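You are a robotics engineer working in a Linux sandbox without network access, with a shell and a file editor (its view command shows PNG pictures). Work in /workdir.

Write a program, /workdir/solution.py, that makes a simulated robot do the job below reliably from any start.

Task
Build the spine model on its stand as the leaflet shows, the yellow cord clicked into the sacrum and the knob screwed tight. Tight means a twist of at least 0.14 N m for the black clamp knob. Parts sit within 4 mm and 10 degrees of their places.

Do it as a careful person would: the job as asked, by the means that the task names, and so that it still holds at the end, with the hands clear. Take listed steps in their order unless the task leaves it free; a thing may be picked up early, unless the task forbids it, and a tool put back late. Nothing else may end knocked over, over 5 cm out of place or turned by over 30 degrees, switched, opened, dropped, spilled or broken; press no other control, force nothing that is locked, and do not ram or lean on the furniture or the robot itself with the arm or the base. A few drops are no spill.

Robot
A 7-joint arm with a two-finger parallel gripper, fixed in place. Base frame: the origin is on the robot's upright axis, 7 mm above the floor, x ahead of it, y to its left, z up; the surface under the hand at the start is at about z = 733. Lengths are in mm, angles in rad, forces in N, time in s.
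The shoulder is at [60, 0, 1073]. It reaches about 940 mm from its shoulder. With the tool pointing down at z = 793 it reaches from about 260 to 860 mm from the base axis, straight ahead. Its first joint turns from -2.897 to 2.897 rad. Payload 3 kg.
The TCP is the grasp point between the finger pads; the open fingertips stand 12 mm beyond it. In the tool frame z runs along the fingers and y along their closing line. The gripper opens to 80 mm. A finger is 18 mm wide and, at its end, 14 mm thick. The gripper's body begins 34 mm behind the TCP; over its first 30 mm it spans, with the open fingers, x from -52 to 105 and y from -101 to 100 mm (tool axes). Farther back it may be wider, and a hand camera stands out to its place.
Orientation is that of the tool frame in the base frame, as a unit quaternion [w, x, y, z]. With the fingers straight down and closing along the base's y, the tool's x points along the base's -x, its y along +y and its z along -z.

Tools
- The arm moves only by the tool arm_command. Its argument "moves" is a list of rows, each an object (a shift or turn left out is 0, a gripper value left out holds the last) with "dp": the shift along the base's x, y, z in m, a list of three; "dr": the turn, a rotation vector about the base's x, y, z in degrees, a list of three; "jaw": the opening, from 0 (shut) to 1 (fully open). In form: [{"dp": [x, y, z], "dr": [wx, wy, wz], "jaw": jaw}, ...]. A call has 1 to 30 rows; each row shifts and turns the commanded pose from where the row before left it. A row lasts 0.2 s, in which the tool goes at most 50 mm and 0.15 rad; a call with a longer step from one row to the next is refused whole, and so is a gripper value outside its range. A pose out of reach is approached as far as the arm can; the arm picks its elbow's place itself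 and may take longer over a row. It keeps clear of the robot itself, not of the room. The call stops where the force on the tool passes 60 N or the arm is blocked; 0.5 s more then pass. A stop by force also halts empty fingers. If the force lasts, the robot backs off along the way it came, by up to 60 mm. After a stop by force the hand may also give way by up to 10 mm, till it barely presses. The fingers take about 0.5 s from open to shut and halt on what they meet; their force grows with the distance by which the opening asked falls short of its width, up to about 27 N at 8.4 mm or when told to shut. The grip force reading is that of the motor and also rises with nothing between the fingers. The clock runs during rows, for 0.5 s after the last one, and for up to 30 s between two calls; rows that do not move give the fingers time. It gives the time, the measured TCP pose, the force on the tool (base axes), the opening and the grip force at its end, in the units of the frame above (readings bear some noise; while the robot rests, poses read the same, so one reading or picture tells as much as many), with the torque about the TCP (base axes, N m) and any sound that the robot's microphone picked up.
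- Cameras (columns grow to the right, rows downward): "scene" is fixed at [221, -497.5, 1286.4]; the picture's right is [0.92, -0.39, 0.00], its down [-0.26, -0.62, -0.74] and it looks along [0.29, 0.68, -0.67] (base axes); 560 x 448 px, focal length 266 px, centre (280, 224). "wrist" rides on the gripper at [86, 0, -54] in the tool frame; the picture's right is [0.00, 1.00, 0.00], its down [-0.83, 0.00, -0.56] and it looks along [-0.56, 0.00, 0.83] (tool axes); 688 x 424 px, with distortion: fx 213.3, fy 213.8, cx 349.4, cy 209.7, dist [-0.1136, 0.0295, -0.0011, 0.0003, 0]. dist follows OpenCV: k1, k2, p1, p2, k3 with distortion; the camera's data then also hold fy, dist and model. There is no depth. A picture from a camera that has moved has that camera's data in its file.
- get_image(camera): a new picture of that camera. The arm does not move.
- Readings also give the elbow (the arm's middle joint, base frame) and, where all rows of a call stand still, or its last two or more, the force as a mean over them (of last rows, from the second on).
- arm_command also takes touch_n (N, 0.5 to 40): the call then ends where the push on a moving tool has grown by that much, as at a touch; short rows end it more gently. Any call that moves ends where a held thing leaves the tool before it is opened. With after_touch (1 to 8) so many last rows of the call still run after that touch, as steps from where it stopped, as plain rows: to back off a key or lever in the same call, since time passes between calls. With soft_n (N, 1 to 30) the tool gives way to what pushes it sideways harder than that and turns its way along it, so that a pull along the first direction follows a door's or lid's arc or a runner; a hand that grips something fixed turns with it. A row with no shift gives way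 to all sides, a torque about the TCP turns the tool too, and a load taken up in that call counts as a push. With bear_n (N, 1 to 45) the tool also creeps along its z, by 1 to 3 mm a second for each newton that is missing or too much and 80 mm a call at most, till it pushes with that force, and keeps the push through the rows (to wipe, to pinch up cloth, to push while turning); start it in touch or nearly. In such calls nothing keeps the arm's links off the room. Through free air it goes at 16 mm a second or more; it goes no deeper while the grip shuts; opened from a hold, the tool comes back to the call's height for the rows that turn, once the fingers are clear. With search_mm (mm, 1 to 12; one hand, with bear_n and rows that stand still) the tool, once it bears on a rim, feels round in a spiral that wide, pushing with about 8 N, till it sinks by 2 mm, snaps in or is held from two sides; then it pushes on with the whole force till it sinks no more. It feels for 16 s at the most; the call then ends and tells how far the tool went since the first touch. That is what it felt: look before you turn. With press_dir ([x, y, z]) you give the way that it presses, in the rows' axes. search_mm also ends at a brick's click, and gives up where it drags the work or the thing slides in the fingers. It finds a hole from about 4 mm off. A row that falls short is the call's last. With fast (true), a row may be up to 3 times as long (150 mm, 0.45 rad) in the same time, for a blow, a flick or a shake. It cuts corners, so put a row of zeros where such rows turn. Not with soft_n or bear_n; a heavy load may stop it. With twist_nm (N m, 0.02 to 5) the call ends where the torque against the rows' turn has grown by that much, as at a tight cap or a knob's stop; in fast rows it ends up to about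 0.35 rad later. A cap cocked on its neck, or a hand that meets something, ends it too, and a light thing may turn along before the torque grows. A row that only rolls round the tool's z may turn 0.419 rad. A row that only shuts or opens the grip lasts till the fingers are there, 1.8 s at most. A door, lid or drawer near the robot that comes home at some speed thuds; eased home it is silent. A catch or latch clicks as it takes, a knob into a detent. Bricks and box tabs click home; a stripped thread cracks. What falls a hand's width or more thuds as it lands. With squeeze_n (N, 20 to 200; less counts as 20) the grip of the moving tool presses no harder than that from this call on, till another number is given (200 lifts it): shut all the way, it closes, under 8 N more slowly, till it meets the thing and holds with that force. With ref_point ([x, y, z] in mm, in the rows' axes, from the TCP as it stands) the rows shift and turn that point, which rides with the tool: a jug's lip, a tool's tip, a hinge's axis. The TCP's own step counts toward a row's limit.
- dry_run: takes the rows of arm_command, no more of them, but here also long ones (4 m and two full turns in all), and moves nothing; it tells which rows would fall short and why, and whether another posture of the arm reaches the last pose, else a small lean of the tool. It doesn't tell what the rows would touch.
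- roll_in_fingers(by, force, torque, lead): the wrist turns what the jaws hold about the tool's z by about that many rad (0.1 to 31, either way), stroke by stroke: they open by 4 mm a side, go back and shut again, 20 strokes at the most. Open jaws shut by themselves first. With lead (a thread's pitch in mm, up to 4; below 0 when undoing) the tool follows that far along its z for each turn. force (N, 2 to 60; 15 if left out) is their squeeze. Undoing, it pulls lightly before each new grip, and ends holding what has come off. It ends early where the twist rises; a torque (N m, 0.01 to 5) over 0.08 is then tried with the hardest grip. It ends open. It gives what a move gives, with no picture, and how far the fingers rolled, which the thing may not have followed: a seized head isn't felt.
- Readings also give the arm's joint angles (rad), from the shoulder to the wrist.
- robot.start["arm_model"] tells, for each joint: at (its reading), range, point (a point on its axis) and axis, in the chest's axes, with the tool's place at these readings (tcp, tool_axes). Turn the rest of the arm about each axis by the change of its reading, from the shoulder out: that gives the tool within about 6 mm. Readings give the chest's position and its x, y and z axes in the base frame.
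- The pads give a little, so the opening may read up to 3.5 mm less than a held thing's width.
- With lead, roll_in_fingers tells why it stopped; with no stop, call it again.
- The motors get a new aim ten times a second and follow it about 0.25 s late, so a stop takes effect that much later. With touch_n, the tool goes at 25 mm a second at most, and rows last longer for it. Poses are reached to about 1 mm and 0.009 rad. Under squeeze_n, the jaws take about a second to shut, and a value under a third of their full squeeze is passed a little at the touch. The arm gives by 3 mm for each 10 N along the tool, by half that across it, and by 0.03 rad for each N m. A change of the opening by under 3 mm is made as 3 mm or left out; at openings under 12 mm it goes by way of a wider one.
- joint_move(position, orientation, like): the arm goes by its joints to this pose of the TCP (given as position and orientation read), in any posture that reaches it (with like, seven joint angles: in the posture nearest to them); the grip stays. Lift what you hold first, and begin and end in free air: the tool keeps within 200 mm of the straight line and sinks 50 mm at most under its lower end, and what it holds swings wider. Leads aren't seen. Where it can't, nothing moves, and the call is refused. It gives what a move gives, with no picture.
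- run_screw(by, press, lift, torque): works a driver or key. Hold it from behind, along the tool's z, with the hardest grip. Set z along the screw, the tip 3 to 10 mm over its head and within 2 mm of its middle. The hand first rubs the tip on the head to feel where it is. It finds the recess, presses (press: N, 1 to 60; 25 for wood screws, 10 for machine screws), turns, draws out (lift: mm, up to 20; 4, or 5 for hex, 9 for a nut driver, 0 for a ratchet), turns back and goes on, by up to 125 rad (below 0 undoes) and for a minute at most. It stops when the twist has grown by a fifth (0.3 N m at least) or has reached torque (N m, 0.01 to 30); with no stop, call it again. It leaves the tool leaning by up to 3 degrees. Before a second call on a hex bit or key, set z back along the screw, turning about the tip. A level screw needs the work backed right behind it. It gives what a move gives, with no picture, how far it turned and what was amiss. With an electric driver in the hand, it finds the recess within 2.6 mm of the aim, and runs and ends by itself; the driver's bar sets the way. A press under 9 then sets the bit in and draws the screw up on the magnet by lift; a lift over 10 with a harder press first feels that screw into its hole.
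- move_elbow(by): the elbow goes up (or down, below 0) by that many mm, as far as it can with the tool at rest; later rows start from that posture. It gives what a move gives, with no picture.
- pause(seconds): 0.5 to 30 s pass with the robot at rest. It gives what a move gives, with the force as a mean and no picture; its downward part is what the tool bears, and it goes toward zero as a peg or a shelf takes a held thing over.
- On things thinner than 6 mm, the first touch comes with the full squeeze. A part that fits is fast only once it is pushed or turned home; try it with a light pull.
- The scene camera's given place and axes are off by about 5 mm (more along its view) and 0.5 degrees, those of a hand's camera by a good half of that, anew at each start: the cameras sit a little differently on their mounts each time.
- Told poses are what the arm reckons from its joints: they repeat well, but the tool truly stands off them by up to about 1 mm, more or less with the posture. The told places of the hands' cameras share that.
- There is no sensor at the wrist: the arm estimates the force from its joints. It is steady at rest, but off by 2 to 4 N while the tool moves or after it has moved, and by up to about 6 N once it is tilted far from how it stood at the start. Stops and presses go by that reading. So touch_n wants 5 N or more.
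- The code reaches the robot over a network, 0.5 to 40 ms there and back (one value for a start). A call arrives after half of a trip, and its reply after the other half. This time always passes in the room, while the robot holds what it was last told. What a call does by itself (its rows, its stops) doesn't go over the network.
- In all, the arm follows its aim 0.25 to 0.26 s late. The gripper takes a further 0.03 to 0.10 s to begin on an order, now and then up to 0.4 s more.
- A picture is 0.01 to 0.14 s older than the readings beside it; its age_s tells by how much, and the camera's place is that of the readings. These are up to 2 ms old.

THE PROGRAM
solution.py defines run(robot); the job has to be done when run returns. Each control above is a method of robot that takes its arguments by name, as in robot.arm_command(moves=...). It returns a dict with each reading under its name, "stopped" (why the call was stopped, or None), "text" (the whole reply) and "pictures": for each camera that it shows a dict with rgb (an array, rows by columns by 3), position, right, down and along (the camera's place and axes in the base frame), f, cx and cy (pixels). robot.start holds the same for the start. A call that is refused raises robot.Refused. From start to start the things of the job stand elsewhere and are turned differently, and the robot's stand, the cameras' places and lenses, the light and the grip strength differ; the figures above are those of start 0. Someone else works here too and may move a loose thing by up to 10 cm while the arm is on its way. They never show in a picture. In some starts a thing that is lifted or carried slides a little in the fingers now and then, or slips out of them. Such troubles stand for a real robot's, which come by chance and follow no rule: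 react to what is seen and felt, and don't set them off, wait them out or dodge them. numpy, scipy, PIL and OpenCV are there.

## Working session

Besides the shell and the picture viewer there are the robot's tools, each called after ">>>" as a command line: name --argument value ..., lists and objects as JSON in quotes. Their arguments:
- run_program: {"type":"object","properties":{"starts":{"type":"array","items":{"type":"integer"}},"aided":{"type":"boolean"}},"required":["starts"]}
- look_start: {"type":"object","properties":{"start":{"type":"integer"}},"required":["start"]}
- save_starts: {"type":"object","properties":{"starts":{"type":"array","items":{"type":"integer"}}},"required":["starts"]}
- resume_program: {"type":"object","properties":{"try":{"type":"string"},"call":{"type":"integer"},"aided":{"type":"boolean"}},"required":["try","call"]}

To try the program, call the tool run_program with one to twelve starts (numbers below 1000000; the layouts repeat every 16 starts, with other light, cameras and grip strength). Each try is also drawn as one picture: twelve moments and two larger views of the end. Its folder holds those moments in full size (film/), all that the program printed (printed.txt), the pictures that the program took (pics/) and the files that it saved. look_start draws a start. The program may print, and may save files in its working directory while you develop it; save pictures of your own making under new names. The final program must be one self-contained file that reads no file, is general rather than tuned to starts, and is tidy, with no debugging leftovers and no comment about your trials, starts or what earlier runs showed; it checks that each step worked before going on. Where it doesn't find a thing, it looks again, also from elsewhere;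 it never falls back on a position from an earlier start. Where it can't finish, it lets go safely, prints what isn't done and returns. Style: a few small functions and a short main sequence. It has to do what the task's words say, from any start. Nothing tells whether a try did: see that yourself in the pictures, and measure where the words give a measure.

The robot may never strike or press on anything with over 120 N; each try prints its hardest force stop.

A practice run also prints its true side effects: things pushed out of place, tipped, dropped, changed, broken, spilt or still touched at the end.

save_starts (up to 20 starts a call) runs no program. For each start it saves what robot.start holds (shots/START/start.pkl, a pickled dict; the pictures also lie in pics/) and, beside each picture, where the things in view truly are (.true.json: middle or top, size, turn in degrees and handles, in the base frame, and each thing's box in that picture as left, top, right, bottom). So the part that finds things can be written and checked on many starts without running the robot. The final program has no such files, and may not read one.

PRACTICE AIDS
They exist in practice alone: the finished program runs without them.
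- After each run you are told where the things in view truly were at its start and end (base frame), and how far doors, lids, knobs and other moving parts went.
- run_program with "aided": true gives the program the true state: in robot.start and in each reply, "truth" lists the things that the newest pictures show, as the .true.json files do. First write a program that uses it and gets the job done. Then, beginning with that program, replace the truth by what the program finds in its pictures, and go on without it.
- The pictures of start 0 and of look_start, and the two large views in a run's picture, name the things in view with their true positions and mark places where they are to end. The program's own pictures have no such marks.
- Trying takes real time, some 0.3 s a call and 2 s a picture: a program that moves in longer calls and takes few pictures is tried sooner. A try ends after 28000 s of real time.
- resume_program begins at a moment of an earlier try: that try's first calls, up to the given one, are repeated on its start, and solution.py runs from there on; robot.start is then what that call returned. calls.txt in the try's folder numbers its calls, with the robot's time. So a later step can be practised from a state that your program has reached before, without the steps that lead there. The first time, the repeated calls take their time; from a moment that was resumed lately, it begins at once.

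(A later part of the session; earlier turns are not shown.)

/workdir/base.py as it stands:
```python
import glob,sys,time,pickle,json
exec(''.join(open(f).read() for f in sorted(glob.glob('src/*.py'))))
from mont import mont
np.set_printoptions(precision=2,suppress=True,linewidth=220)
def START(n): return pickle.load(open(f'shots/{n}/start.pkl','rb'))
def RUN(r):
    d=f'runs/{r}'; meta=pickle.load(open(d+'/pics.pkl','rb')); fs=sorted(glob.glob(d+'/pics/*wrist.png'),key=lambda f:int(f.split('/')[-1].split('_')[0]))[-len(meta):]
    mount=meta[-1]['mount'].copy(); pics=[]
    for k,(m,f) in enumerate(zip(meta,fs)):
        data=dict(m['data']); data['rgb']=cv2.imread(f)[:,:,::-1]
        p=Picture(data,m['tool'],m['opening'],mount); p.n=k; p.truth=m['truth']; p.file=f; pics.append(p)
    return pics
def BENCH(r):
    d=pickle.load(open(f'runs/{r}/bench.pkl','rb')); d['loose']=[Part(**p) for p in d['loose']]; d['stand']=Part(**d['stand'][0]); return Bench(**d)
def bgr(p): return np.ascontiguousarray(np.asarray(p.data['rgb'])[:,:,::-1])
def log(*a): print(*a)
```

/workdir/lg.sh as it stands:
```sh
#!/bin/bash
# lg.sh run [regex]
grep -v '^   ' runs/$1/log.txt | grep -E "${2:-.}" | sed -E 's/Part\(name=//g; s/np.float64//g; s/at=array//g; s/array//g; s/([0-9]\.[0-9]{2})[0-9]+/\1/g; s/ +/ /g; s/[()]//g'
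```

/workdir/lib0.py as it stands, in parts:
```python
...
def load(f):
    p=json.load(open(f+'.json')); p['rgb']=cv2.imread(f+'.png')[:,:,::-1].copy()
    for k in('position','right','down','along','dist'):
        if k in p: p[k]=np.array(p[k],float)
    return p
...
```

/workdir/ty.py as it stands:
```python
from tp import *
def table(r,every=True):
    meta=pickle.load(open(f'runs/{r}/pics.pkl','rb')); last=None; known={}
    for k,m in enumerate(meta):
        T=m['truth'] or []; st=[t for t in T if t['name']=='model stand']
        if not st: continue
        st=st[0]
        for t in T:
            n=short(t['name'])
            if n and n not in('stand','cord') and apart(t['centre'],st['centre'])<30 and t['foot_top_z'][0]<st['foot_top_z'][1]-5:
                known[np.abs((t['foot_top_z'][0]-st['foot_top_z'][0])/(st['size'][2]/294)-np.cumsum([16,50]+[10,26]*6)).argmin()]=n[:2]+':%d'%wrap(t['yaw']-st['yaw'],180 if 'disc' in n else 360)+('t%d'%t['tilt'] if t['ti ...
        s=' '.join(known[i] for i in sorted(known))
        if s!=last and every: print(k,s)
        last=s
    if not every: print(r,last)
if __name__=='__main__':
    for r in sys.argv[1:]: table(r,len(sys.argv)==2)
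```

```bash
cd /workdir; for r in 021_start5 021_start0; do echo == $r; ./lg.sh $r 'felt|rod|grip|feed|model|real|knob|TROUBLE|still|socket|cord' | cut -c1-170; done
```

```text
== 021_start5
parts ['cord', 'L2', 'T12', 'L1', 'sacrum', 'L4', 'L3', 'L5', 'grey disc', 'grey disc', 'grey disc', 'grey disc', 'grey disc', 'red disc', 'knob']
felt [ 531.11 -329.91 736.87] 741.7
felt [ 699.01 -45.77 1046.8 ] 1050.7
rod [699.52 -44.81 758.67 291.42 1.05] [ 699.01 -45.77 1050.7 ] [ 700.2 -45.3 1043.95 0. 0. ] 0.51
still sacrum [-0.15 -1.51 0. ] 0.36
grip sacrum 59.5 59.87 [-5.59 11.87 -3.38] -50
feed sacrum -0.3 [-3.8, 1.1, -4.5] False
model [ True] [ 0.92 1.02 -0.91 1.94 -0.34 0.4 1.85] [23. 9.67 9.67 9.67 9.67]
feed sacrum -0.4 [-3.3, 0.3, 0.1] False
real [ True] [ 0.95 1.05 -0.94 1.95 -0.26 0.38 1.79] gap 0.5
socket [727.58 -34.55 811.19] [[725.39, -34.31, 811.19], [725.69, -35.41, 811.19], [725.59, -33.92, 811.19], [725.29, -33.96, 811.19]]
cord [ 751. -282. 996.08] [ 748.04 -282.08 997.58] [-0.11 1.06] 0.83
look_at 'cord', [ 751. , -282. , 996.08], yaw=0.0 'cord', [ 748.04, -282.08, 997.58], yaw=0.0
grip cord 10.5 10.50 [ 0. 0.68 -16.77] 0
feed cord -0.2 [-1.0, 0.0, 0.4] False
seated cord
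cord [ 725.49 -34.4 1023.39] [ 726.44 -33.75 1024.39] [-0.26 0.84] 0.78
still grey disc [-0.36 -1.12 0. ] 0.79
grip grey disc 49.0 49.89 [-0. 0.34 4.34] 0
feed grey disc -0.7 [-1.6, -0.1, 0.5] False
model [ True] [-0.14 0.56 0.06 2.01 2.18 0.4 -2.56] [22.51 10.56 10.55 10.55 10.54]
feed grey disc -1.0 [0.0, -0.1, 0.2] False
real [ True] [-0.09 0.56 0.01 2.01 2.21 0.43 -2.56] gap 4.1
still L5 [0.11 0.46 0. ] 0.98
grip L5 54.2 55.88 [ 0. 0.01 -1.17] 0
feed L5 1.3 [-2.2, -1.8, -1.0] False
model [ True] [-0.16 0.53 0.08 2.02 2.15 0.38 -2.52] [22.49 10.55 10.55 10.55 10.54]
feed L5 2.5 [4.2, 1.5, 7.1] False
real [ True] [-0.12 0.52 0.04 2.03 2.16 0.41 -2.53] gap 1.8
still red disc [-0.85 0.25 0. ] 0.80
grip red disc 49.0 49.89 [-0. -0.42 4.34] 0
feed red disc 1.3 [-2.4, 0.2, -1.0] False
model [ True] [-0.14 0.48 0.07 2.04 2.1 0.37 -2.46] [22.51 10.58 10.55 10.55 10.54]
feed red disc -0.5 [-1.0, 0.6, 1.8] False
real [ True] [-0.11 0.48 0.04 2.05 2.12 0.38 -2.47] gap 4.6
still L4 [-0.64 -0.66 0. ] 0.98
grip L4 51.4 53.15 [-0. -0.37 -2.07] 0
feed L4 -1.0 [-1.9, -0.2, -0.8] False
model [ True] [-0.17 0.44 0.11 2.06 2.06 0.35 -2.42] [22.51 11.11 10.55 10.55 10.55]
feed L4 1.8 [5.2, 2.1, 7.7] False
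real [ True] [-0.14 0.44 0.07 2.06 2.09 0.38 -2.44] gap 2.1
still grey disc [0.01 0.94 0. ] 0.66
grip grey disc 49.0 49.89 [-0. -0.38 4.64] 0
feed grey disc 0.7 [-0.6, -1.3, -0.8] False
model [ True] [-0.14 0.4 0.08 2.07 2. 0.34 -2.33] [22.5 12.79 10.55 10.55 10.55]
feed grey disc 1.2 [-2.0, -0.4, 0.5] False
real [ True] [-0.12 0.39 0.06 2.08 2. 0.36 -2.34] gap 6.0
still L3 [ 1.16 -0.07 0. ] 0.90
grip L3 48.6 50.42 [-0. 0.08 -1.67] 0
feed L3 0.8 [-1.2, -0.6, -1.1] False
model [ True] [-0.08 0.36 0.02 2.09 1.95 0.35 -2.26] [22.5 14.62 10.55 10.55 10.55]
feed L3 1.4 [2.2, 3.5, 3.9] False
real [ True] [-0.11 0.36 0.06 2.09 1.97 0.34 -2.29] gap 1.2
still grey disc [ 0.22 -0.49 0. ] 0.86
grip grey disc 32.5 34.45 [ 5.45 -0. 6.34] 42
still grey disc [0. 0. 0.] 0.0
TROUBLE the grey disc has been moved
parts ['holder', 'L2', 'T12', 'L1', 'grey disc', 'grey disc', 'grey disc', 'knob']
still grey disc [0.09 0.17 0. ] 0.79
grip grey disc 49.0 49.89 [ 0. -0.17 4.54] 0
feed grey disc 0.0 [-0.3, -1.5, -0.9] False
model [ True] [-0.12 0.32 0.07 2.1 1.87 0.32 -2.19] [22.52 17.78 10.55 10.55 10.55]
feed grey disc 1.2 [-1.8, 0.3, 1.0] False
real [ True] [-0.11 0.31 0.06 2.1 1.9 0.32 -2.21] gap 6.0
still L2 [-0.85 0.44 0. ] 0.95
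grip L2 45.8 47.69 [-0. -0.24 -2.57] 0
feed L2 -0.4 [-1.1, -0.2, -1.0] False
model [ True] [-0.12 0.28 0.07 2.11 1.82 0.32 -2.13] [22.5 20.46 11.67 10.55 10.55]
feed L2 0.6 [4.0, 1.7, 4.9] False
real [ True] [-0.11 0.28 0.07 2.11 1.84 0.32 -2.15] gap 1.3
still grey disc [-0.46 -0.08 0. ] 0.83
grip grey disc 49.0 49.89 [-0. -0.04 4.94] 0
feed grey disc 1.7 [0.0, -0.9, -1.5] False
model [ True] [-0.11 0.24 0.07 2.13 1.73 0.31 -2.03] [22.51 21.3 16.71 11.62 10.59]
feed grey disc 0.6 [-0.8, 0.6, 1.9] False
real [ True] [-0.11 0.24 0.07 2.13 1.76 0.31 -2.05] gap 5.0
still L1 [ 0.49 -0.3 0. ] 0.90
grip L1 43.0 44.96 [-0. -0.12 -2.47] 0
feed L1 1.3 [-1.5, -1.2, -1.1] False
still grey disc [-0.1 -0.65 0. ] 0.94
grip grey disc 49.0 49.89 [ 0. -0.17 4.04] 0
feed grey disc -0.7 [-0.7, -1.1, 0.2] False
still T12 [-0.55 0.37 0. ] 0.97
grip T12 40.6 42.22 [ 0. -0.27 -1.37] 0
feed T12 -0.2 [-1.3, 0.0, 1.1] False
look_at 'knob', [ 687.42, -350.34, 760.77], yaw=0.0 'knob', [ 689.5 , -349.94, 760.77], yaw=0.0
still knob [ 0.01 -0.59 0. ] 0.5
grip knob 27.6 29.41 [-0.04 0. -1.17] 0
feed knob 2.8 [-3.0, -1.9, 0.1] True
knob None 16.40 3.79
knob None 15.70 1.99
knob the twist at the wrist rose to the torque asked for 4.99 1.49
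seated knob
== 021_start0
parts ['cord', 'L2', 'sacrum', 'L3', 'L4', 'T12', 'L1', 'L5', 'grey disc', 'grey disc', 'grey disc', 'grey disc', 'grey disc', 'red disc', 'knob']
felt [581.23 243.01 733.44] 734.5
felt [ 485.93 -72.89 1030.16] 1031.4
rod [487.31 -71.73 750.59 113.36 1.01] [ 485.93 -72.89 1031.4 ] [ 486.03 -71.83 1036.65 0. 0. ] 0.73
still sacrum [0.06 1.15 0. ] 0.38
grip sacrum 56.8 57.57 [-5.47 11.41 -1.94] -50
feed sacrum -0.8 [-2.4, 0.6, -0.8] False
model [ True] [-0.31 0.53 -0.1 2.15 0.63 1.26 -2.85] [23.06 9.7 9.7 9.7 9.7 ]
feed sacrum -0.4 [-0.6, -0.7, 3.0] False
real [ True] [-0.33 0.53 -0.09 2.15 0.62 1.26 -2.85] gap -0.8
socket [460.07 -83.04 801.1 ] [[462.37, -81.46, 801.1 ], [462.18, -83.23, 801.1 ], [460.21, -84.11, 801.1 ], [460.21, -82.27, 801.1 ]]
cord [ 793. -153. 978.88] [ 798.15 -146.62 980.63] [-0.98 0.9 ] 0.93
look_at 'cord', [ 793. , -153. , 978.88], yaw=0.0 'cord', [ 798.15, -146.62, 980.63], yaw=0.0
grip cord 10.0 10.10 [ -0.1 -0.39 -15.33] 0
feed cord -0.2 [-0.3, -2.4, 1.1] False
seated cord
cord [ 461.24 -82.77 1005.14] [ 459.21 -83.75 1006.64] [-2.18 -0.43] 0.85
still grey disc [-1.36 -0.42 0. ] 0.80
grip grey disc 47.0 47.97 [-0. -1.47 5.56] -10
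feed grey disc 0.8 [0.0, 2.3, -0.3] False
model [ True] [ 0.23 0.59 -0.26 2. -0.2 1.38 -3.47] [22.65 10.66 10.66 10.66 10.66]
feed grey disc 0.8 [1.6, -2.2, -1.2] False
real [ True] [ 0.23 0.59 -0.26 2. -0.21 1.39 -3.47] gap 6.0
still L5 [-0.66 0.06 0. ] 1.0
grip L5 50.5 55.55 [21.15 12.12 -7. ] 22
TROUBLE the fingers did not close on the L5
still L5 [-0.58 -0.56 0. ] 0.98
grip L5 54.2 55.55 [20.38 12.12 -7.7 ] 22
still L5 [0.54 0.21 0. ] 0.97
grip L5 52.5 53.73 [-0. -1.53 -1.5 ] -12
feed L5 48.3 [-0.5, -0.4, 1.9] True
feed L5 48.1 [-1.2, -0.8, 1.8] True
feed L5 48.4 [0.2, -0.4, 0.4] True
feed L5 48.0 [-0.4, -0.6, -0.7] True
feed L5 -1.6 [-2.6, -2.4, -2.2] False
model [ True] [ 0.26 0.56 -0.29 2.01 -0.2 1.4 -3.49] [22.79 10.66 10.66 10.66 10.66]
feed L5 1.4 [-1.2, 0.3, 1.7] False
real [ True] [ 0.27 0.55 -0.28 2.02 -0.23 1.39 -3.5 ] gap 1.2
still red disc [-0.94 0.78 0. ] 0.84
grip red disc 47.0 47.97 [-0. -1.19 5.77] -10
feed red disc 0.4 [-0.3, -1.0, 0.3] False
model [ True] [ 0.24 0.51 -0.27 2.01 -0.22 1.44 -3.48] [22.66 10.92 10.66 10.66 10.66]
feed red disc -1.8 [0.9, 0.2, -2.3] False
real [ True] [ 0.25 0.51 -0.27 2.01 -0.22 1.44 -3.48] gap 3.3
still L4 [-0.77 0.29 0. ] 1.0
grip L4 49.8 51.11 [ 0. -1.87 -1.9 ] -12
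feed L4 1.5 [-2.4, -0.2, -1.1] False
model [ True] [ 0.27 0.48 -0.3 2.02 -0.21 1.47 -3.49] [22.68 11.66 10.67 10.67 10.67]
feed L4 1.0 [-1.6, 0.2, 1.9] False
real [ True] [ 0.25 0.48 -0.28 2.01 -0.22 1.48 -3.48] gap 1.2
still grey disc [-0.01 0.88 0. ] 0.98
grip grey disc 47.2 47.97 [-0. -0.86 5.97] -10
feed grey disc 38.2 [-2.5, 0.0, 2.9] True
feed grey disc 38.8 [-2.1, -0.4, -3.1] True
feed grey disc 38.7 [-0.1, -1.1, 0.4] True
feed grey disc 37.9 [-1.5, -0.1, -0.6] True
feed grey disc 37.3 [-0.2, 0.2, -0.1] True
feed grey disc 38.1 [-0.2, 0.4, -1.1] True
feed grey disc 38.3 [-0.6, 0.1, -0.4] True
feed grey disc 39.4 [-0.1, 1.1, -1.4] True
feed grey disc 39.3 [-1.9, 1.0, -0.6] True
feed grey disc 39.2 [0.1, -0.3, 0.7] True
feed grey disc 39.4 [-1.9, -0.2, 0.7] True
feed grey disc 37.6 [-1.9, 0.3, 0.8] True
feed grey disc 25.9 [-1.3, -1.0, -0.4] True
feed grey disc 0.1 [-0.9, 0.7, -0.4] False
model [ True] [ 0.27 0.44 -0.3 2.02 -0.23 1.51 -3.5 ] [22.65 13.73 10.67 10.67 10.67]
feed grey disc -0.1 [1.3, 3.0, -2.2] False
real [ True] [ 0.25 0.43 -0.28 2.02 -0.24 1.51 -3.5 ] gap 4.7
still L3 [0.04 0.32 0. ] 1.0
grip L3 47.0 48.48 [-0. -1.49 -1.7 ] -12
feed L3 -0.2 [-1.2, 0.2, -0.8] False
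model [ True] [ 0.25 0.41 -0.27 2.01 -0.24 1.54 -3.49] [22.68 15.48 10.67 10.67 10.67]
feed L3 0.6 [-4.8, -0.5, 3.4] False
real [ True] [ 0.27 0.41 -0.29 2.01 -0.24 1.55 -3.5 ] gap 0.6
still grey disc [0. 0. 0.] 0.0
TROUBLE the grey disc has been moved
parts ['holder', 'L2', 'T12', 'L1', 'grey disc', 'grey disc', 'grey disc', 'knob']
still grey disc [-0.79 0.29 0. ] 0.95
grip grey disc 47.0 47.97 [-0. -1.63 5.67] -10
feed grey disc -0.2 [-0.5, 1.0, 0.3] False
model [ True] [ 0.25 0.37 -0.28 2.01 -0.25 1.58 -3.5 ] [22.65 18.64 10.42 10.29 10.29]
feed grey disc 0.3 [3.7, 3.2, -0.7] False
real [ True] [ 0.24 0.38 -0.27 1.99 -0.25 1.6 -3.5 ] gap 5.5
still L2 [ 1.23 -0.11 0. ] 0.97
grip L2 44.5 45.85 [-0. -2.41 -1.8 ] -24
feed L2 -1.2 [-0.5, 0.1, 0.6] False
model [ True] [ 0. 0.33 -0.01 2. -0.31 1.63 -3.44] [22.81 21.11 12.28 10.42 10.42]
feed L2 0.6 [-4.0, 0.5, 1.7] False
real [ True] [-0. 0.34 -0.01 1.99 -0.32 1.65 -3.44] gap 0.2
still grey disc [-0.51 0.7 0. ] 0.97
grip grey disc 47.0 47.97 [-0. -1.22 5.87] -10
feed grey disc 37.4 [-1.0, 0.7, 0.2] True
feed grey disc 38.6 [-0.9, -0.7, 0.4] True
feed grey disc 37.8 [-0.1, 0.2, 0.2] True
feed grey disc 37.7 [-1.2, -0.2, 0.0] True
feed grey disc 0.5 [0.5, -0.5, -0.6] False
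model [ True] [ 0.27 0.31 -0.3 1.99 -0.26 1.66 -3.51] [22.67 21.25 18.15 12.76 10.57]
feed grey disc -0.4 [4.2, 2.0, -1.7] False
real [ True] [ 0.27 0.31 -0.29 1.99 -0.27 1.67 -3.52] gap 4.6
still L1 [-0.22 0.49 0. ] 0.98
grip L1 41.5 43.23 [ 0. 0.43 -1. ] 0
feed L1 -0.4 [0.7, 0.5, -0.9] False
still grey disc [-0.85 1.51 0. ] 1.0
grip grey disc 47.0 47.97 [0. 0.28 5.27] 0
feed grey disc 0.6 [0.3, 0.2, 1.0] False
still T12 [-0.8 0.52 0. ] 1.0
grip T12 39.2 40.60 [ 0. -0.16 -1.6 ] 0
feed T12 -0.2 [-1.2, -0.6, 0.7] False
look_at 'knob', [812.17, -81.63, 752.62], yaw=0.0 'knob', [811.96, -81.73, 752.62], yaw=0.0
still knob [-0.32 0.61 0. ] 0.81
grip knob 27.2 28.28 [ 0.27 -0. -1.11] 0
feed knob 2.0 [-1.7, -0.9, -0.4] True
knob None 20.42 0.03
knob the twist at the wrist rose to the torque asked for 14.87 -3.56
seated knob
```

View /workdir/runs/021_start0/film.png

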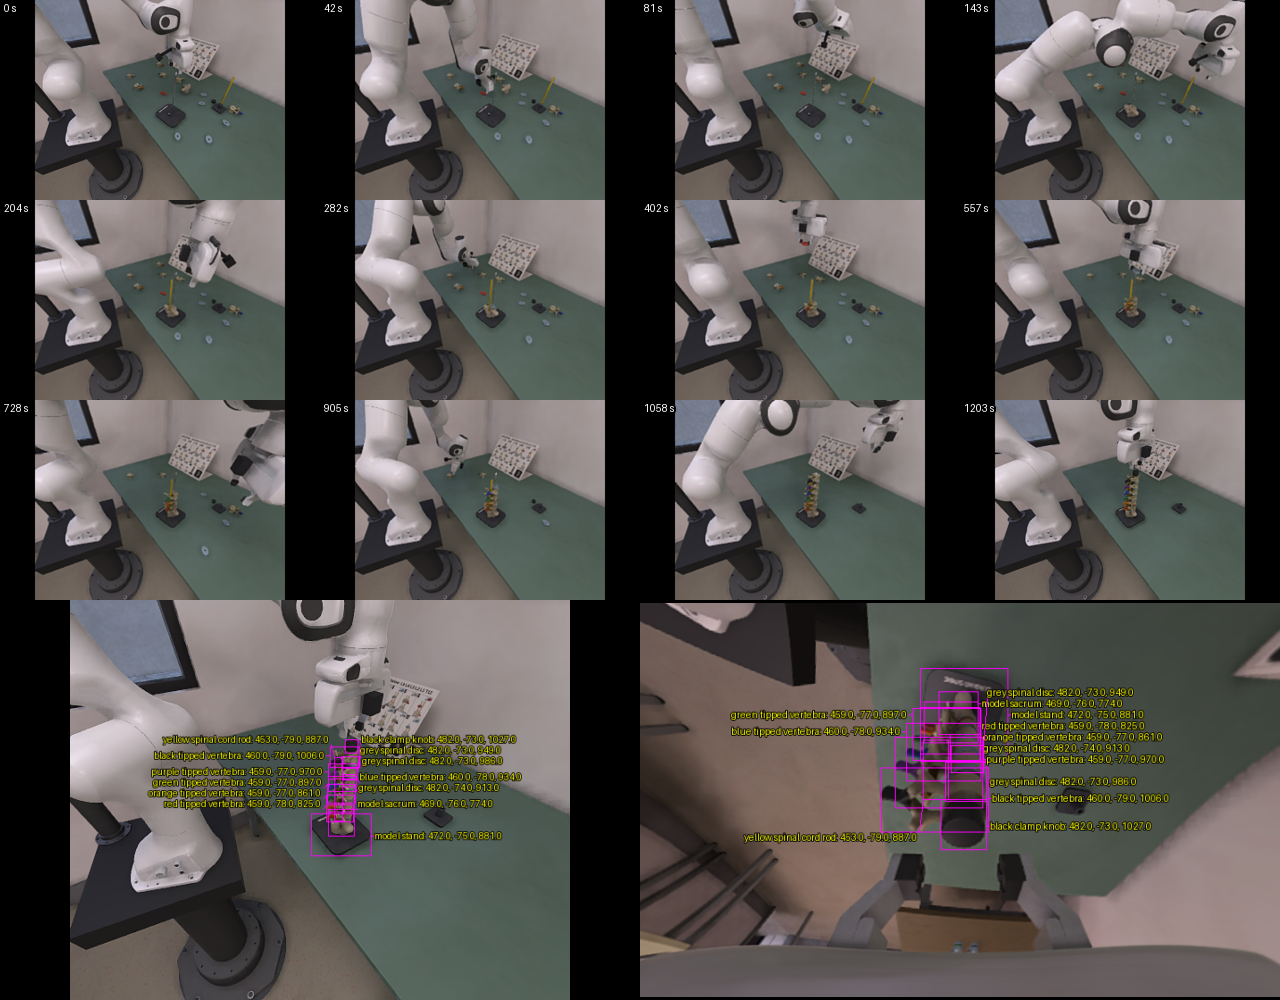

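```bash
cd /workdir && for r in 021_start5 021_start0; do echo == $r; awk '/grip knob/{f=1} f' runs/$r/log.txt | cut -c1-330; grep -A1 -E '^STEP' runs/$r/log.txt | grep '>' | awk '{printf "%s ", $4}'; echo; done; cat runs/021_start0/printed.txt | head; ls runs/021_start0
```

```text
== 021_start5
grip knob 27.6 29.4134557916732 [-0.04  0.   -1.17] 0
   pic 110
   > 609 904.0 (1023) [689.5, -349.6, 819.8] F [0.0, 0.0, -2.9] Mz -0.06 w 27.6 q [-0.85  0.91  0.44  1.44 -0.45  0.9  -1.06] 
   > 610 906.1 (1026) [689.5, -349.8, 1120.4] F [-1.6, -0.3, -2.8] Mz -0.09 w 27.6 q [-0.85  0.63  0.54  1.11 -0.31  1.48 -1.15] 
   > 611 909.9 (1030) [700.1, -45.5, 1121.3] F [-0.9, -0.6, -3.4] Mz -0.13 w 27.6 q [-0.07  0.26 -0.    1.59  0.    1.29  1.12] 
   > 612 910.7 (1031) [700.0, -45.4, 1090.2] F [-1.8, 0.2, -0.1] Mz -0.05 w 27.6 q [-0.07  0.27 -0.    1.66  0.    1.21  1.13] 
   pic 111
   > 614 911.5 (1032) [700.7, -45.0, 1073.1] F [-1.4, -0.2, -1.0] Mz 0.03 w 27.6 q [-0.07  0.29 -0.    1.68 -0.    1.18  1.13] 
   > 615 912.2 (1033) [700.2, -45.4, 1072.9] F [-1.4, -0.5, -1.5] Mz 0.04 w 27.6 q [-0.07  0.29 -0.    1.68 -0.    1.18  1.13] 
   > 616 914.5 (1049) [700.0, -45.2, 1062.6] F [-3.0, -1.9, 0.1] Mz -0.05 w 27.6 q [-0.07  0.29 -0.01  1.7  -0.    1.15  1.13] {'stopped in row 9': 'the force on the tool changed by as much as was asked; the commanded p'}
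feed knob 2.8 [-3.0, -1.9, 0.1] True
   > 617 974.9 (1486) [699.8, -45.0, 1060.8] F [-1.0, -0.5, -1.2] Mz -0.04 w 44.1 q [ 0.1   0.29 -0.19  1.72  0.07  1.13  1.79] {'fingers rolled': 16.406, 'strokes': 6}
knob None 16.406 3.7971166160699
   > 618 1037.3 (2001) [699.7, -44.9, 1059.0] F [-0.3, -0.8, -2.0] Mz 0.0 w 44.1 q [ 0.12  0.3  -0.22  1.71  0.07  1.14  1.8 ] {'fingers rolled': 15.708, 'strokes': 6}
knob None 15.708 1.9971166160699454
   > 619 1073.0 (2324) [700.5, -45.0, 1058.5] F [-2.6, -0.9, -2.4] Mz 0.09 w 43.8 q [-0.05  0.29 -0.02  1.72  0.01  1.12 -0.12] {'fingers rolled': 4.992, 'strokes': 4}
knob the twist at the wrist rose to the torque asked for 4.992 1.4971166160699454
seated knob
   pic 112
   > 621 1074.0 (2325) [700.5, -44.9, 1058.5] F [-2.3, -0.8, -2.4] Mz 0.08 w 39.5 q [-0.05  0.29 -0.02  1.72  0.01  1.12 -0.12] 
   > 622 1074.9 (2326) [700.4, -44.9, 1090.3] F [-0.8, -0.2, -2.8] Mz -0.09 w 39.5 q [-0.05  0.27 -0.02  1.67  0.    1.2  -0.12] 
STEP 15 call 622
   pic 113
(54) (105) (152) (200) (269) (321) (405) (483) (565) (589) (597) (677) (796) (885) (933) (963) (1012) 
== 021_start0
grip knob 27.2 28.28252810972578 [ 0.27 -0.   -1.11] 0
   pic 112
   > 717 1056.0 (1233) [811.5, -81.7, 811.3] F [-1.4, -0.4, -0.9] Mz -0.21 w 27.2 q [ 0.01  0.99 -0.17  1.22  0.18  0.94  1.38] 
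   > 718 1058.4 (1234) [811.4, -82.1, 1101.5] F [-1.0, -1.3, -1.2] Mz -0.01 w 27.2 q [-0.01  0.78 -0.2   0.84  0.14  1.53  1.41] 
   > 719 1063.8 (1239) [486.2, -71.2, 1100.1] F [0.0, 0.0, -0.6] Mz 0.1 w 27.2 q [-0.13 -0.37 -0.04  2.39 -0.02  1.13 -2.13] 
   > 720 1064.5 (1240) [485.6, -72.5, 1070.6] F [-1.3, 0.8, -0.3] Mz 0.08 w 27.2 q [-0.12 -0.35 -0.04  2.44 -0.01  1.04 -2.14] 
   pic 113
   > 722 1065.3 (1241) [486.4, -71.3, 1054.2] F [-0.6, -0.9, 0.9] Mz 0.08 w 27.2 q [-0.12 -0.33 -0.04  2.47 -0.02  1.   -2.13] 
   > 723 1066.0 (1241) [485.7, -71.7, 1053.3] F [0.6, -0.6, 1.5] Mz 0.04 w 27.2 q [-0.12 -0.33 -0.04  2.47 -0.02  1.   -2.13] 
   > 724 1068.7 (1260) [484.8, -71.3, 1042.4] F [-1.7, -0.9, -0.4] Mz 0.04 w 27.2 q [-0.12 -0.32 -0.04  2.49 -0.02  0.97 -2.13] {'stopped in row 9': 'the force on the tool changed by as much as was asked; the commanded p'}
feed knob 2.0 [-1.7, -0.9, -0.4] True
   > 725 1133.5 (1831) [482.2, -72.2, 1037.5] F [0.4, -0.8, -2.9] Mz -0.07 w 42.5 q [-1.31 -0.67  1.05  2.47  0.64  1.13  2.07] {'fingers rolled': 20.42, 'strokes': 7}
knob None 20.42 0.03945826220159532
   > 726 1201.0 (2407) [481.1, -72.1, 1033.9] F [-0.9, -0.8, -0.1] Mz 0.08 w 43.5 q [-0.79 -0.38  0.6   2.5   0.25  0.97  0.83] {'fingers rolled': 14.87, 'strokes': 7}
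knob the twist at the wrist rose to the torque asked for 14.87 -3.5605417377983137
seated knob
   pic 114
   > 728 1201.9 (2408) [481.1, -72.1, 1033.9] F [-1.0, -0.9, 0.0] Mz 0.08 w 39.5 q [-0.79 -0.38  0.6   2.5   0.25  0.97  0.83] 
   > 729 1202.8 (2409) [480.9, -72.0, 1070.4] F [1.5, -1.0, -0.9] Mz -0.04 w 39.5 q [-0.78 -0.43  0.57  2.45  0.25  1.08  0.82] 
STEP 15 call 729
   pic 115
(48) (96) (130) (182) (192) (209) (294) (362) (443) (612) (696) (708) (832) (948) (1084) (1138) (1175) (1219) 
Trying again: the fingers did not close on the L5.
Trying again: the grey disc has been moved.
bench.pkl
calls.txt
film
film.png
log.txt
pics
pics.pkl
printed.txt
solution.py
state130.pkl
state163.pkl
state179.pkl
state198.pkl
state253.pkl
state290.pkl
state324.pkl
state419.pkl
state44.pkl
state452.pkl
state461.pkl
state517.pkl
state555.pkl
state602.pkl
state635.pkl
state667.pkl
state699.pkl
state729.pkl
state87.pkl
```

```bash
cd /workdir && cat > tk.py <<'E'
from tp import *
for r in sys.argv[1:]:
    meta=pickle.load(open(f'runs/{r}/pics.pkl','rb')); last=None
    for k,m in enumerate(meta):
        for t in m['truth'] or []:
            if t['name']=='model stand':
                s=(t['centre'],t['yaw'],t['foot_top_z'],t['size'])
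                if s!=last: print(k,s)
                last=s
    for t in meta[-1]['truth']:
        if 'black' in t['name']: print({k:v for k,v in t.items() if k!='box'})
E
python tk.py 021_start5 021_start0; python ty.py 021_start5 021_start0
```

```text
0 ([710.0, -41.0, 896.0], -68.0, [741.0, 1050.0], [158.0, 147.0, 309.0])
{'name': 'black tipped vertebra', 'centre': [723.0, -36.0, 1026.0], 'size': [63.0, 81.0, 33.0], 'yaw': -68.0, 'tilt': 0, 'foot_top_z': [1009.0, 1042.0]}
{'name': 'black clamp knob', 'centre': [700.0, -45.0, 1047.0], 'size': [29.0, 29.0, 19.0], 'yaw': -162.0, 'tilt': 0, 'foot_top_z': [1038.0, 1057.0]}
0 ([476.0, -76.0, 881.0], 113.0, [733.0, 1030.0], [152.0, 142.0, 298.0])
39 ([475.0, -78.0, 881.0], 113.0, [733.0, 1030.0], [152.0, 142.0, 298.0])
49 ([477.0, -76.0, 881.0], 113.0, [733.0, 1030.0], [152.0, 142.0, 298.0])
54 ([475.0, -76.0, 881.0], 113.0, [733.0, 1030.0], [152.0, 142.0, 298.0])
59 ([476.0, -76.0, 881.0], 113.0, [733.0, 1030.0], [152.0, 142.0, 298.0])
84 ([476.0, -77.0, 881.0], 113.0, [733.0, 1030.0], [152.0, 142.0, 298.0])
114 ([472.0, -75.0, 881.0], 100.0, [733.0, 1030.0], [152.0, 142.0, 298.0])
{'name': 'black tipped vertebra', 'centre': [460.0, -79.0, 1006.0], 'size': [60.0, 78.0, 31.0], 'yaw': 105.0, 'tilt': 0, 'foot_top_z': [991.0, 1022.0]}
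{'name': 'black clamp knob', 'centre': [482.0, -73.0, 1027.0], 'size': [28.0, 28.0, 18.0], 'yaw': -136.0, 'tilt': 0, 'foot_top_z': [1018.0, 1036.0]}
021_start5 sa:0 gr:0 L5:0 re:-1 L4:5 gr:-4 L3:6 gr:0 L2:4 gr:-3 L1:-5 gr:1 T1:0 kn:-94
021_start0 sa:1 gr:2 L5:2 re:5 L4:-1 gr:0 L3:-1 gr:2 L2:2 gr:-2 L1:0 gr:3 T1:5 kn:124
```

```bash
cd /workdir && for d in runs/016_*; do echo $d $(grep '^   >' $d/log.txt | tail -1 | awk '{print $3,$4}') $(stat -c %y $d/log.txt | cut -c12-19); done; awk '/grip L5 52.5/{f=1} /still L4/{f=0} f' runs/021_start0/log.txt | cut -c1-150 | head -120; python - <<'E'
import pickle
s=pickle.load(open('shots/0/start.pkl','rb')); print(s['arm_model']['range'])
E
```

```text
runs/016_start0 724.6 (658) 04:34:59
runs/016_start1 399.2 (390) 04:30:16
runs/016_start10 800.5 (710) 04:35:19
runs/016_start11 820.9 (752) 04:36:17
runs/016_start12 1445.0 (4052) 05:31:18
runs/016_start14 731.4 (810) 04:37:33
runs/016_start2 783.7 (705) 04:35:13
runs/016_start3 793.7 (689) 04:35:13
runs/016_start6 858.1 (694) 04:35:21
runs/016_start7 664.4 (648) 04:34:17
runs/016_start8 799.1 (808) 04:37:31
runs/016_start9 696.6 (580) 04:33:43
grip L5 52.5 53.73680340847899 [-0.   -1.53 -1.5 ] -12
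   pic 47
   > 212 311.0 (221) [528.0, 487.3, 819.4] F [0.4, 0.3, -1.0] Mz -0.01 w 52.5 q [ 0.85  0.73 -0.01  1.67 -0.29  0.78  1.83] 
   > 213 313.2 (223) [527.4, 487.2, 1108.3] F [-2.1, 0.8, -3.2] Mz 0.0 w 52.5 q [ 0.84  0.39  0.02  1.44 -0.22  1.33  1.7 ] 
   > 214 320.9 (230) [487.4, -71.6, 1108.7] F [0.8, 0.5, -1.4] Mz -0.02 w 52.5 q [ 0.27 -0.28 -0.35  2.23 -0.19  1.38 -3.55] 
   > 215 321.7 (231) [487.6, -71.0, 1077.7] F [-2.6, -1.6, 0.3] Mz 0.02 w 52.5 q [ 0.27 -0.26 -0.36  2.29 -0.19  1.28 -3.56] 
   pic 48
   > 217 322.4 (232) [487.0, -70.8, 1061.9] F [0.0, -0.4, -0.2] Mz 0.06 w 52.5 q [ 0.27 -0.25 -0.37  2.32 -0.19  1.25 -3.55] 
   > 218 323.1 (232) [487.9, -71.1, 1060.8] F [-1.5, -0.3, -1.7] Mz 0.06 w 52.5 q [ 0.27 -0.24 -0.37  2.32 -0.19  1.24 -3.55] 
   > 219 323.8 (233) [487.5, -72.0, 1061.6] F [-1.2, 0.5, -0.7] Mz 0.0 w 52.5 q [ 0.26 -0.24 -0.37  2.31 -0.19  1.24 -3.55] 
   > 220 324.5 (234) [487.1, -70.9, 1061.6] F [-0.3, -1.2, -0.6] Mz -0.02 w 52.5 q [ 0.27 -0.25 -0.37  2.32 -0.19  1.24 -3.55] 
   > 221 325.2 (234) [487.1, -70.9, 1061.6] F [-0.3, -1.0, -0.4] Mz -0.01 w 52.5 q [ 0.27 -0.25 -0.37  2.32 -0.19  1.24 -3.55] 
   > 222 325.9 (235) [487.8, -71.2, 1061.4] F [-1.0, -1.1, 0.9] Mz 0.02 w 52.5 q [ 0.27 -0.24 -0.37  2.31 -0.19  1.24 -3.55] 
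   > 223 327.8 (237) [488.3, -71.3, 1056.2] F [-0.5, -0.4, 1.9] Mz 0.01 w 52.5 q [ 0.26 -0.24 -0.37  2.32 -0.19  1.23 -3.55] {'stopped in row 7': 'the
feed L5 48.3 [-0.5, -0.4, 1.9] True
   > 224 328.4 (238) [488.3, -71.3, 1058.9] F [-0.1, 0.2, -1.7] Mz -0.03 w 52.5 q [ 0.26 -0.24 -0.37  2.32 -0.19  1.24 -3.55] 
   > 225 329.2 (238) [488.3, -71.2, 1059.7] F [0.8, 0.9, -0.2] Mz 0.0 w 52.5 q [ 0.27 -0.24 -0.37  2.32 -0.2   1.23 -3.6 ] 
   > 226 329.9 (239) [488.3, -71.4, 1058.5] F [-0.4, -0.6, -2.0] Mz 0.05 w 52.5 q [ 0.27 -0.24 -0.37  2.32 -0.2   1.23 -3.6 ] 
   > 227 330.6 (239) [488.5, -70.4, 1059.5] F [0.3, -0.1, -1.8] Mz 0.02 w 52.5 q [ 0.27 -0.24 -0.37  2.32 -0.2   1.23 -3.6 ] 
   > 228 332.1 (241) [489.0, -70.2, 1056.0] F [-1.2, -0.8, 1.8] Mz 0.12 w 52.5 q [ 0.27 -0.24 -0.37  2.33 -0.2   1.23 -3.6 ] {'stopped in row 5': 'the
feed L5 48.1 [-1.2, -0.8, 1.8] True
   > 229 332.8 (242) [488.7, -70.4, 1059.2] F [0.1, -1.4, -1.0] Mz 0.0 w 52.5 q [ 0.27 -0.24 -0.37  2.32 -0.2   1.23 -3.6 ] 
   > 230 333.5 (243) [488.9, -70.4, 1059.0] F [0.8, -0.7, -1.1] Mz -0.03 w 52.5 q [ 0.26 -0.23 -0.37  2.31 -0.18  1.24 -3.51] 
   > 231 334.2 (243) [487.3, -71.2, 1059.2] F [0.6, -0.8, -1.7] Mz -0.05 w 52.5 q [ 0.26 -0.24 -0.37  2.32 -0.18  1.24 -3.51] 
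   > 232 334.9 (244) [488.7, -70.4, 1058.9] F [-1.3, -0.7, -2.2] Mz 0.0 w 52.5 q [ 0.26 -0.23 -0.37  2.31 -0.18  1.24 -3.51] 
   > 233 336.4 (246) [488.8, -70.4, 1056.3] F [0.2, -0.4, 0.4] Mz 0.06 w 52.5 q [ 0.26 -0.23 -0.37  2.32 -0.18  1.24 -3.51] {'stopped in row 5': 'the 
feed L5 48.4 [0.2, -0.4, 0.4] True
   > 234 337.1 (247) [489.0, -70.4, 1059.2] F [-1.1, 0.9, -0.5] Mz 0.0 w 52.5 q [ 0.26 -0.23 -0.37  2.31 -0.18  1.24 -3.51] 
   > 235 337.8 (247) [487.4, -69.8, 1058.6] F [0.5, 0.9, -1.7] Mz -0.03 w 52.5 q [ 0.27 -0.24 -0.37  2.32 -0.19  1.24 -3.55] 
   > 236 338.5 (248) [486.8, -70.8, 1059.7] F [0.2, 0.6, -1.1] Mz -0.05 w 52.5 q [ 0.26 -0.24 -0.37  2.32 -0.19  1.24 -3.55] 
   > 237 339.2 (249) [487.9, -70.3, 1059.4] F [1.6, 1.1, -1.6] Mz -0.06 w 52.5 q [ 0.27 -0.24 -0.37  2.32 -0.19  1.24 -3.55] 
   > 238 340.7 (250) [488.1, -70.7, 1055.9] F [-0.4, -0.6, -0.7] Mz 0.11 w 52.5 q [ 0.26 -0.24 -0.37  2.32 -0.19  1.23 -3.55] {'stopped in row 5': 'th
feed L5 48.0 [-0.4, -0.6, -0.7] True
   > 239 341.4 (251) [487.8, -70.7, 1059.3] F [-1.8, -1.8, -2.9] Mz -0.02 w 52.5 q [ 0.26 -0.24 -0.37  2.32 -0.19  1.24 -3.55] 
   > 240 342.1 (252) [486.7, -70.2, 1059.2] F [0.9, 0.3, -0.7] Mz -0.01 w 52.5 q [ 0.27 -0.25 -0.37  2.33 -0.2   1.23 -3.6 ] 
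   > 241 342.8 (252) [487.4, -71.7, 1058.0] F [-0.3, 1.1, -0.7] Mz 0.14 w 52.5 q [ 0.27 -0.24 -0.37  2.33 -0.2   1.23 -3.6 ] 
   > 242 343.5 (253) [486.3, -71.5, 1058.7] F [1.2, -0.6, -0.6] Mz 0.04 w 52.5 q [ 0.27 -0.25 -0.37  2.33 -0.2   1.23 -3.6 ] 
   > 243 349.2 (262) [485.6, -72.1, 1006.3] F [-2.6, -2.4, -2.2] Mz 0.3 w 52.5 q [ 0.27 -0.18 -0.38  2.4  -0.2   1.09 -3.6 ] 
feed L5 -1.6 [-2.6, -2.4, -2.2] False
   > 244 352.5 (269) [490.2, -69.7, 1005.7] F [-1.8, -1.1, 3.1] Mz 0.0 w 52.2 q [ 0.31  0.27 -0.32  1.95 -0.3   1.77 -3.56] 
   > 245 353.2 (270) [489.1, -70.0, 1004.1] F [-0.4, -3.7, -1.7] Mz -0.02 w 52.2 q [ 0.31  0.25 -0.32  1.97 -0.3   1.74 -3.55] 
model [ True] [ 0.26  0.56 -0.29  2.01 -0.2   1.4  -3.49] [22.79 10.66 10.66 10.66 10.66]
   > 246 359.7 (285) [490.0, -69.5, 857.3] F [-0.9, 0.6, -1.6] Mz 0.4 w 52.2 q [ 0.28  0.5  -0.29  2.03 -0.24  1.43 -3.5 ] 
   > 247 361.2 (288) [490.1, -69.6, 834.6] F [-1.2, 0.3, 1.7] Mz 0.29 w 52.2 q [ 0.27  0.55 -0.28  2.02 -0.23  1.39 -3.5 ] 
feed L5 1.4 [-1.2, 0.3, 1.7] False
real  [ True] [ 0.27  0.55 -0.28  2.02 -0.23  1.39 -3.5 ] gap 1.2
   > 248 362.2 (289) [490.1, -69.5, 833.5] F [0.3, 1.7, -0.3] Mz 0.31 w 64.2 q [ 0.27  0.55 -0.28  2.02 -0.23  1.39 -3.5 ] 
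seated L5
   pic 49
   > 250 362.9 (290) [490.1, -69.5, 833.6] F [0.4, 1.7, -0.1] Mz 0.31 w 64.2 q [ 0.27  0.55 -0.28  2.02 -0.23  1.39 -3.5 ] 
   > 251 364.8 (291) [490.0, -69.5, 1004.8] F [-0.4, -1.4, 1.1] Mz -0.04 w 64.2 q [ 0.27  0.24 -0.28  1.97 -0.3   1.74 -3.55] 
   > 252 367.9 (292) [486.5, -70.9, 1007.3] F [0.0, -0.8, -0.2] Mz 0.03 w 64.2 q [ 0.21 -0.17 -0.33  2.4  -0.19  1.1  -3.6 ] 
   > 253 369.2 (293) [487.0, -71.7, 1077.9] F [-0.8, -0.2, -0.5] Mz -0.07 w 64.2 q [ 0.27 -0.26 -0.36  2.29 -0.21  1.29 -3.6 ] 
STEP 4 call 253
   > 254 371.0 (294) [486.6, -71.6, 1103.0] F [1.2, -1.7, -0.4] Mz -0.26 w 64.2 q [ 0.27 -0.28 -0.36  2.24 -0.21  1.36 -3.6 ] 
   > 255 378.2 (298) [540.8, 79.1, 1088.5] F [-0.4, -0.4, 0.1] Mz -0.11 w 64.2 q [ 0.1  -0.15 -0.05  2.19  0.36  1.2   1.18] 
   > 256 380.3 (299) [541.4, 79.5, 794.0] F [-0.3, -0.3, -0.9] Mz -0.03 w 64.2 q [0.09 0.41 0.02 2.33 0.66 0.56 0.81] 
   pic 50
look_at Part(name='red disc', at=array([523.15, 138.84, 744.53]), yaw=np.float64(124.53853419231686)) Part(name='red disc', at=array([523.44, 138.04, 
   > 258 381.4 (300) [540.8, 79.0, 793.3] F [-3.4, -0.5, -0.2] Mz -0.12 w 72.2 q [0.09 0.41 0.02 2.33 0.66 0.56 0.8 ] 
   > 259 383.6 (301) [540.8, 78.7, 1088.7] F [-0.3, -0.1, -1.5] Mz -0.12 w 72.2 q [ 0.1  -0.15 -0.05  2.2   0.35  1.2   1.18] 
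   > 260 390.4 (305) [524.3, 138.7, 1104.3] F [-0.2, -0.5, -1.7] Mz 0.01 w 72.2 q [ 0.41 -0.12 -0.1   2.09 -0.05  1.34 -3.38] 
   > 261 392.5 (306) [523.9, 138.8, 810.7] F [-2.3, 0.0, 0.6] Mz 0.23 w 72.2 q [ 0.29  0.37  0.01  2.32 -0.09  0.63 -3.34] 
   pic 51
still red disc [-0.94  0.78  0.  ] 0.8472222222222222
   > 263 393.4 (307) [525.1, 138.5, 780.1] F [-0.1, -2.3, -1.1] Mz 0.09 w 72.2 q [ 0.28  0.45  0.01  2.31 -0.1   0.56 -3.33] 
   > 264 395.5 (308) [524.5, 138.6, 751.2] F [-0.3, 0.0, 0.7] Mz 0.07 w 72.2 q [ 0.28  0.52  0.01  2.29 -0.11  0.5  -3.31] 
   > 265 396.2 (308) [524.3, 138.5, 750.1] F [0.4, -1.2, 0.2] Mz 0.06 w 72.2 q [ 0.28  0.52  0.01  2.29 -0.12  0.5  -3.31] 
   > 266 396.9 (308) [524.4, 138.6, 750.3] F [0.5, -1.0, 0.3] Mz 0.07 w 72.2 q [ 0.28  0.52  0.01  2.29 -0.12  0.5  -3.31] 
   > 267 398.4 (309) [524.5, 138.6, 750.3] F [0.3, -1.1, 0.2] Mz 0.07 w 47.0 q [ 0.28  0.52  0.01  2.29 -0.12  0.5  -3.31] 
grip red disc 47.0 47.97928875757052 [-0.   -1.19  5.77] -10
   pic 52
   > 269 400.1 (311) [524.6, 139.1, 811.1] F [0.4, 1.1, -3.1] Mz 0.01 w 47.0 q [ 0.29  0.36  0.01  2.32 -0.09  0.62 -3.34] 
   > 270 402.2 (313) [523.8, 139.0, 1105.1] F [0.5, -0.2, -0.3] Mz -0.07 w 47.0 q [ 0.26 -0.12  0.05  2.08 -0.04  1.34 -3.4 ] 
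   > 271 404.2 (314) [487.6, -71.0, 1104.5] F [-3.8, -0.3, -1.5] Mz 0.03 w 47.0 q [ 0.23 -0.3  -0.33  2.26 -0.18  1.32 -3.57] 
   > 272 404.9 (315) [487.5, -71.2, 1069.5] F [-0.5, 0.0, 0.8] Mz 0.13 w 47.0 q [ 0.23 -0.27 -0.34  2.33 -0.18  1.23 -3.56] 
   pic 53
   > 274 406.4 (316) [487.0, -72.1, 1051.8] F [-0.4, -0.8, -1.5] Mz 0.13 w 47.0 q [ 0.23 -0.25 -0.35  2.36 -0.18  1.18 -3.57] 
   > 275 407.1 (317) [486.5, -70.6, 1052.7] F [-1.2, -0.1, -0.6] Mz 0.08 w 47.0 q [ 0.23 -0.26 -0.34  2.36 -0.18  1.18 -3.57] 
   > 276 407.8 (318) [487.0, -72.0, 1052.8] F [-0.5, 0.1, -0.9] Mz 0.1 w 47.0 q [ 0.23 -0.25 -0.34  2.36 -0.18  1.18 -3.57] 
   > 277 408.6 (318) [487.5, -71.2, 1052.5] F [0.3, 0.5, -0.4] Mz 0.12 w 47.0 q [ 0.23 -0.25 -0.34  2.35 -0.18  1.18 -3.57] 
   > 278 409.2 (319) [487.5, -71.3, 1052.5] F [0.4, 0.7, -0.5] Mz 0.12 w 47.0 q [ 0.23 -0.25 -0.34  2.35 -0.18  1.18 -3.57] 
   > 279 410.0 (319) [486.3, -70.7, 1052.4] F [-1.7, 0.0, -2.5] Mz 0.1 w 47.0 q [ 0.23 -0.26 -0.34  2.36 -0.18  1.18 -3.57] 
   > 280 415.1 (323) [486.6, -70.9, 1008.3] F [-0.3, -1.0, 0.3] Mz 0.12 w 47.0 q [ 0.23 -0.2  -0.36  2.42 -0.18  1.06 -3.57] 
feed red disc 0.4 [-0.3, -1.0, 0.3] False
   > 281 418.6 (332) [491.8, -68.8, 1006.5] F [2.7, 0.8, -1.9] Mz 0.13 w 47.0 q [ 0.28  0.28 -0.29  1.92 -0.28  1.79 -3.53] 
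   > 282 419.3 (334) [491.6, -68.9, 1006.7] F [3.0, 1.5, -3.3] Mz 0.18 w 47.0 q [ 0.27  0.26 -0.29  1.95 -0.28  1.75 -3.52] 
model [ True] [ 0.24  0.51 -0.27  2.01 -0.22  1.44 -3.48] [22.66 10.92 10.66 10.66 10.66]
   > 283 425.8 (355) [490.9, -68.9, 859.2] F [3.1, 0.3, 0.5] Mz 0.17 w 47.0 q [ 0.25  0.5  -0.27  2.02 -0.22  1.45 -3.48] 
   > 284 426.5 (356) [490.9, -69.0, 854.0] F [0.9, 0.2, -2.3] Mz 0.18 w 47.0 q [ 0.25  0.51 -0.27  2.01 -0.22  1.44 -3.48] 
feed red disc -1.8 [0.9, 0.2, -2.3] False
real  [ True] [ 0.25  0.51 -0.27  2.01 -0.22  1.44 -3.48] gap 3.3
   > 285 427.4 (357) [490.9, -69.0, 854.0] F [0.6, 0.1, -2.4] Mz 0.18 w 59.0 q [ 0.25  0.51 -0.27  2.01 -0.22  1.44 -3.48] 
seated red disc
   pic 54
   > 287 428.1 (358) [490.9, -69.0, 854.0] F [0.5, 0.1, -2.3] Mz 0.19 w 59.0 q [ 0.25  0.51 -0.27  2.01 -0.22  1.44 -3.48] 
   > 288 430.0 (359) [490.3, -69.5, 1005.4] F [0.8, 0.5, -2.0] Mz 0.01 w 59.0 q [ 0.25  0.25 -0.27  1.96 -0.28  1.75 -3.52] 
   > 289 433.3 (361) [486.2, -70.8, 1008.5] F [-2.1, -0.8, -1.3] Mz 0.06 w 59.0 q [ 0.19 -0.2  -0.31  2.42 -0.17  1.06 -3.57] 
   > 290 434.6 (362) [486.5, -70.4, 1069.2] F [-2.5, 0.7, -3.0] Mz -0.07 w 59.0 q [ 0.19 -0.27 -0.3   2.33 -0.17  1.23 -3.57] 
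STEP 5 call 290
   > 291 435.4 (362) [486.6, -71.2, 1087.7] F [0.7, -0.3, -1.3] Mz 0.02 w 59.0 q [ 0.24 -0.29 -0.34  2.3  -0.19  1.28 -3.57] 
   > 292 442.5 (365) [401.2, 247.5, 1088.7] F [-0.6, -0.1, -0.3] Mz -0.07 w 59.0 q [ 0.53 -0.34 -0.03  2.39  0.35  1.21  1.15] 
   > 293 444.4 (366) [401.2, 248.4, 810.7] F [-1.0, -0.5, 0.3] Mz -0.05 w 59.0 q [0.54 0.24 0.04 2.55 0.7  0.53 0.73] 
   pic 55
look_at Part(name='L4', at=array([357.67, 292.52, 760.7 ]), yaw=np.float64(228.72101095542268)) Part(name='L4', at=array([358.23, 292.9 , 760.7 ]), ya
   > 295 445.5 (367) [401.2, 248.5, 810.5] F [0.7, -0.3, -0.6] Mz 0.0 w 75.0 q [0.54 0.24 0.04 2.55 0.7  0.53 0.73] 
   > 296 447.1 (368) [357.7, 294.2, 818.9] F [-0.8, -0.2, -0.2] Mz 0.09 w 75.0 q [ 1.23  0.2  -0.42  2.64 -0.41  0.33  1.92] 
   pic 56
[[-2.86234, 2.86234], [-1.72788, 1.72788], [-2.86234, 2.86234], [0.10472, 3.03687], [-2.86234, 2.86234], [-0.57596, 3.12414], [-3.64774, 2.07694]]
```

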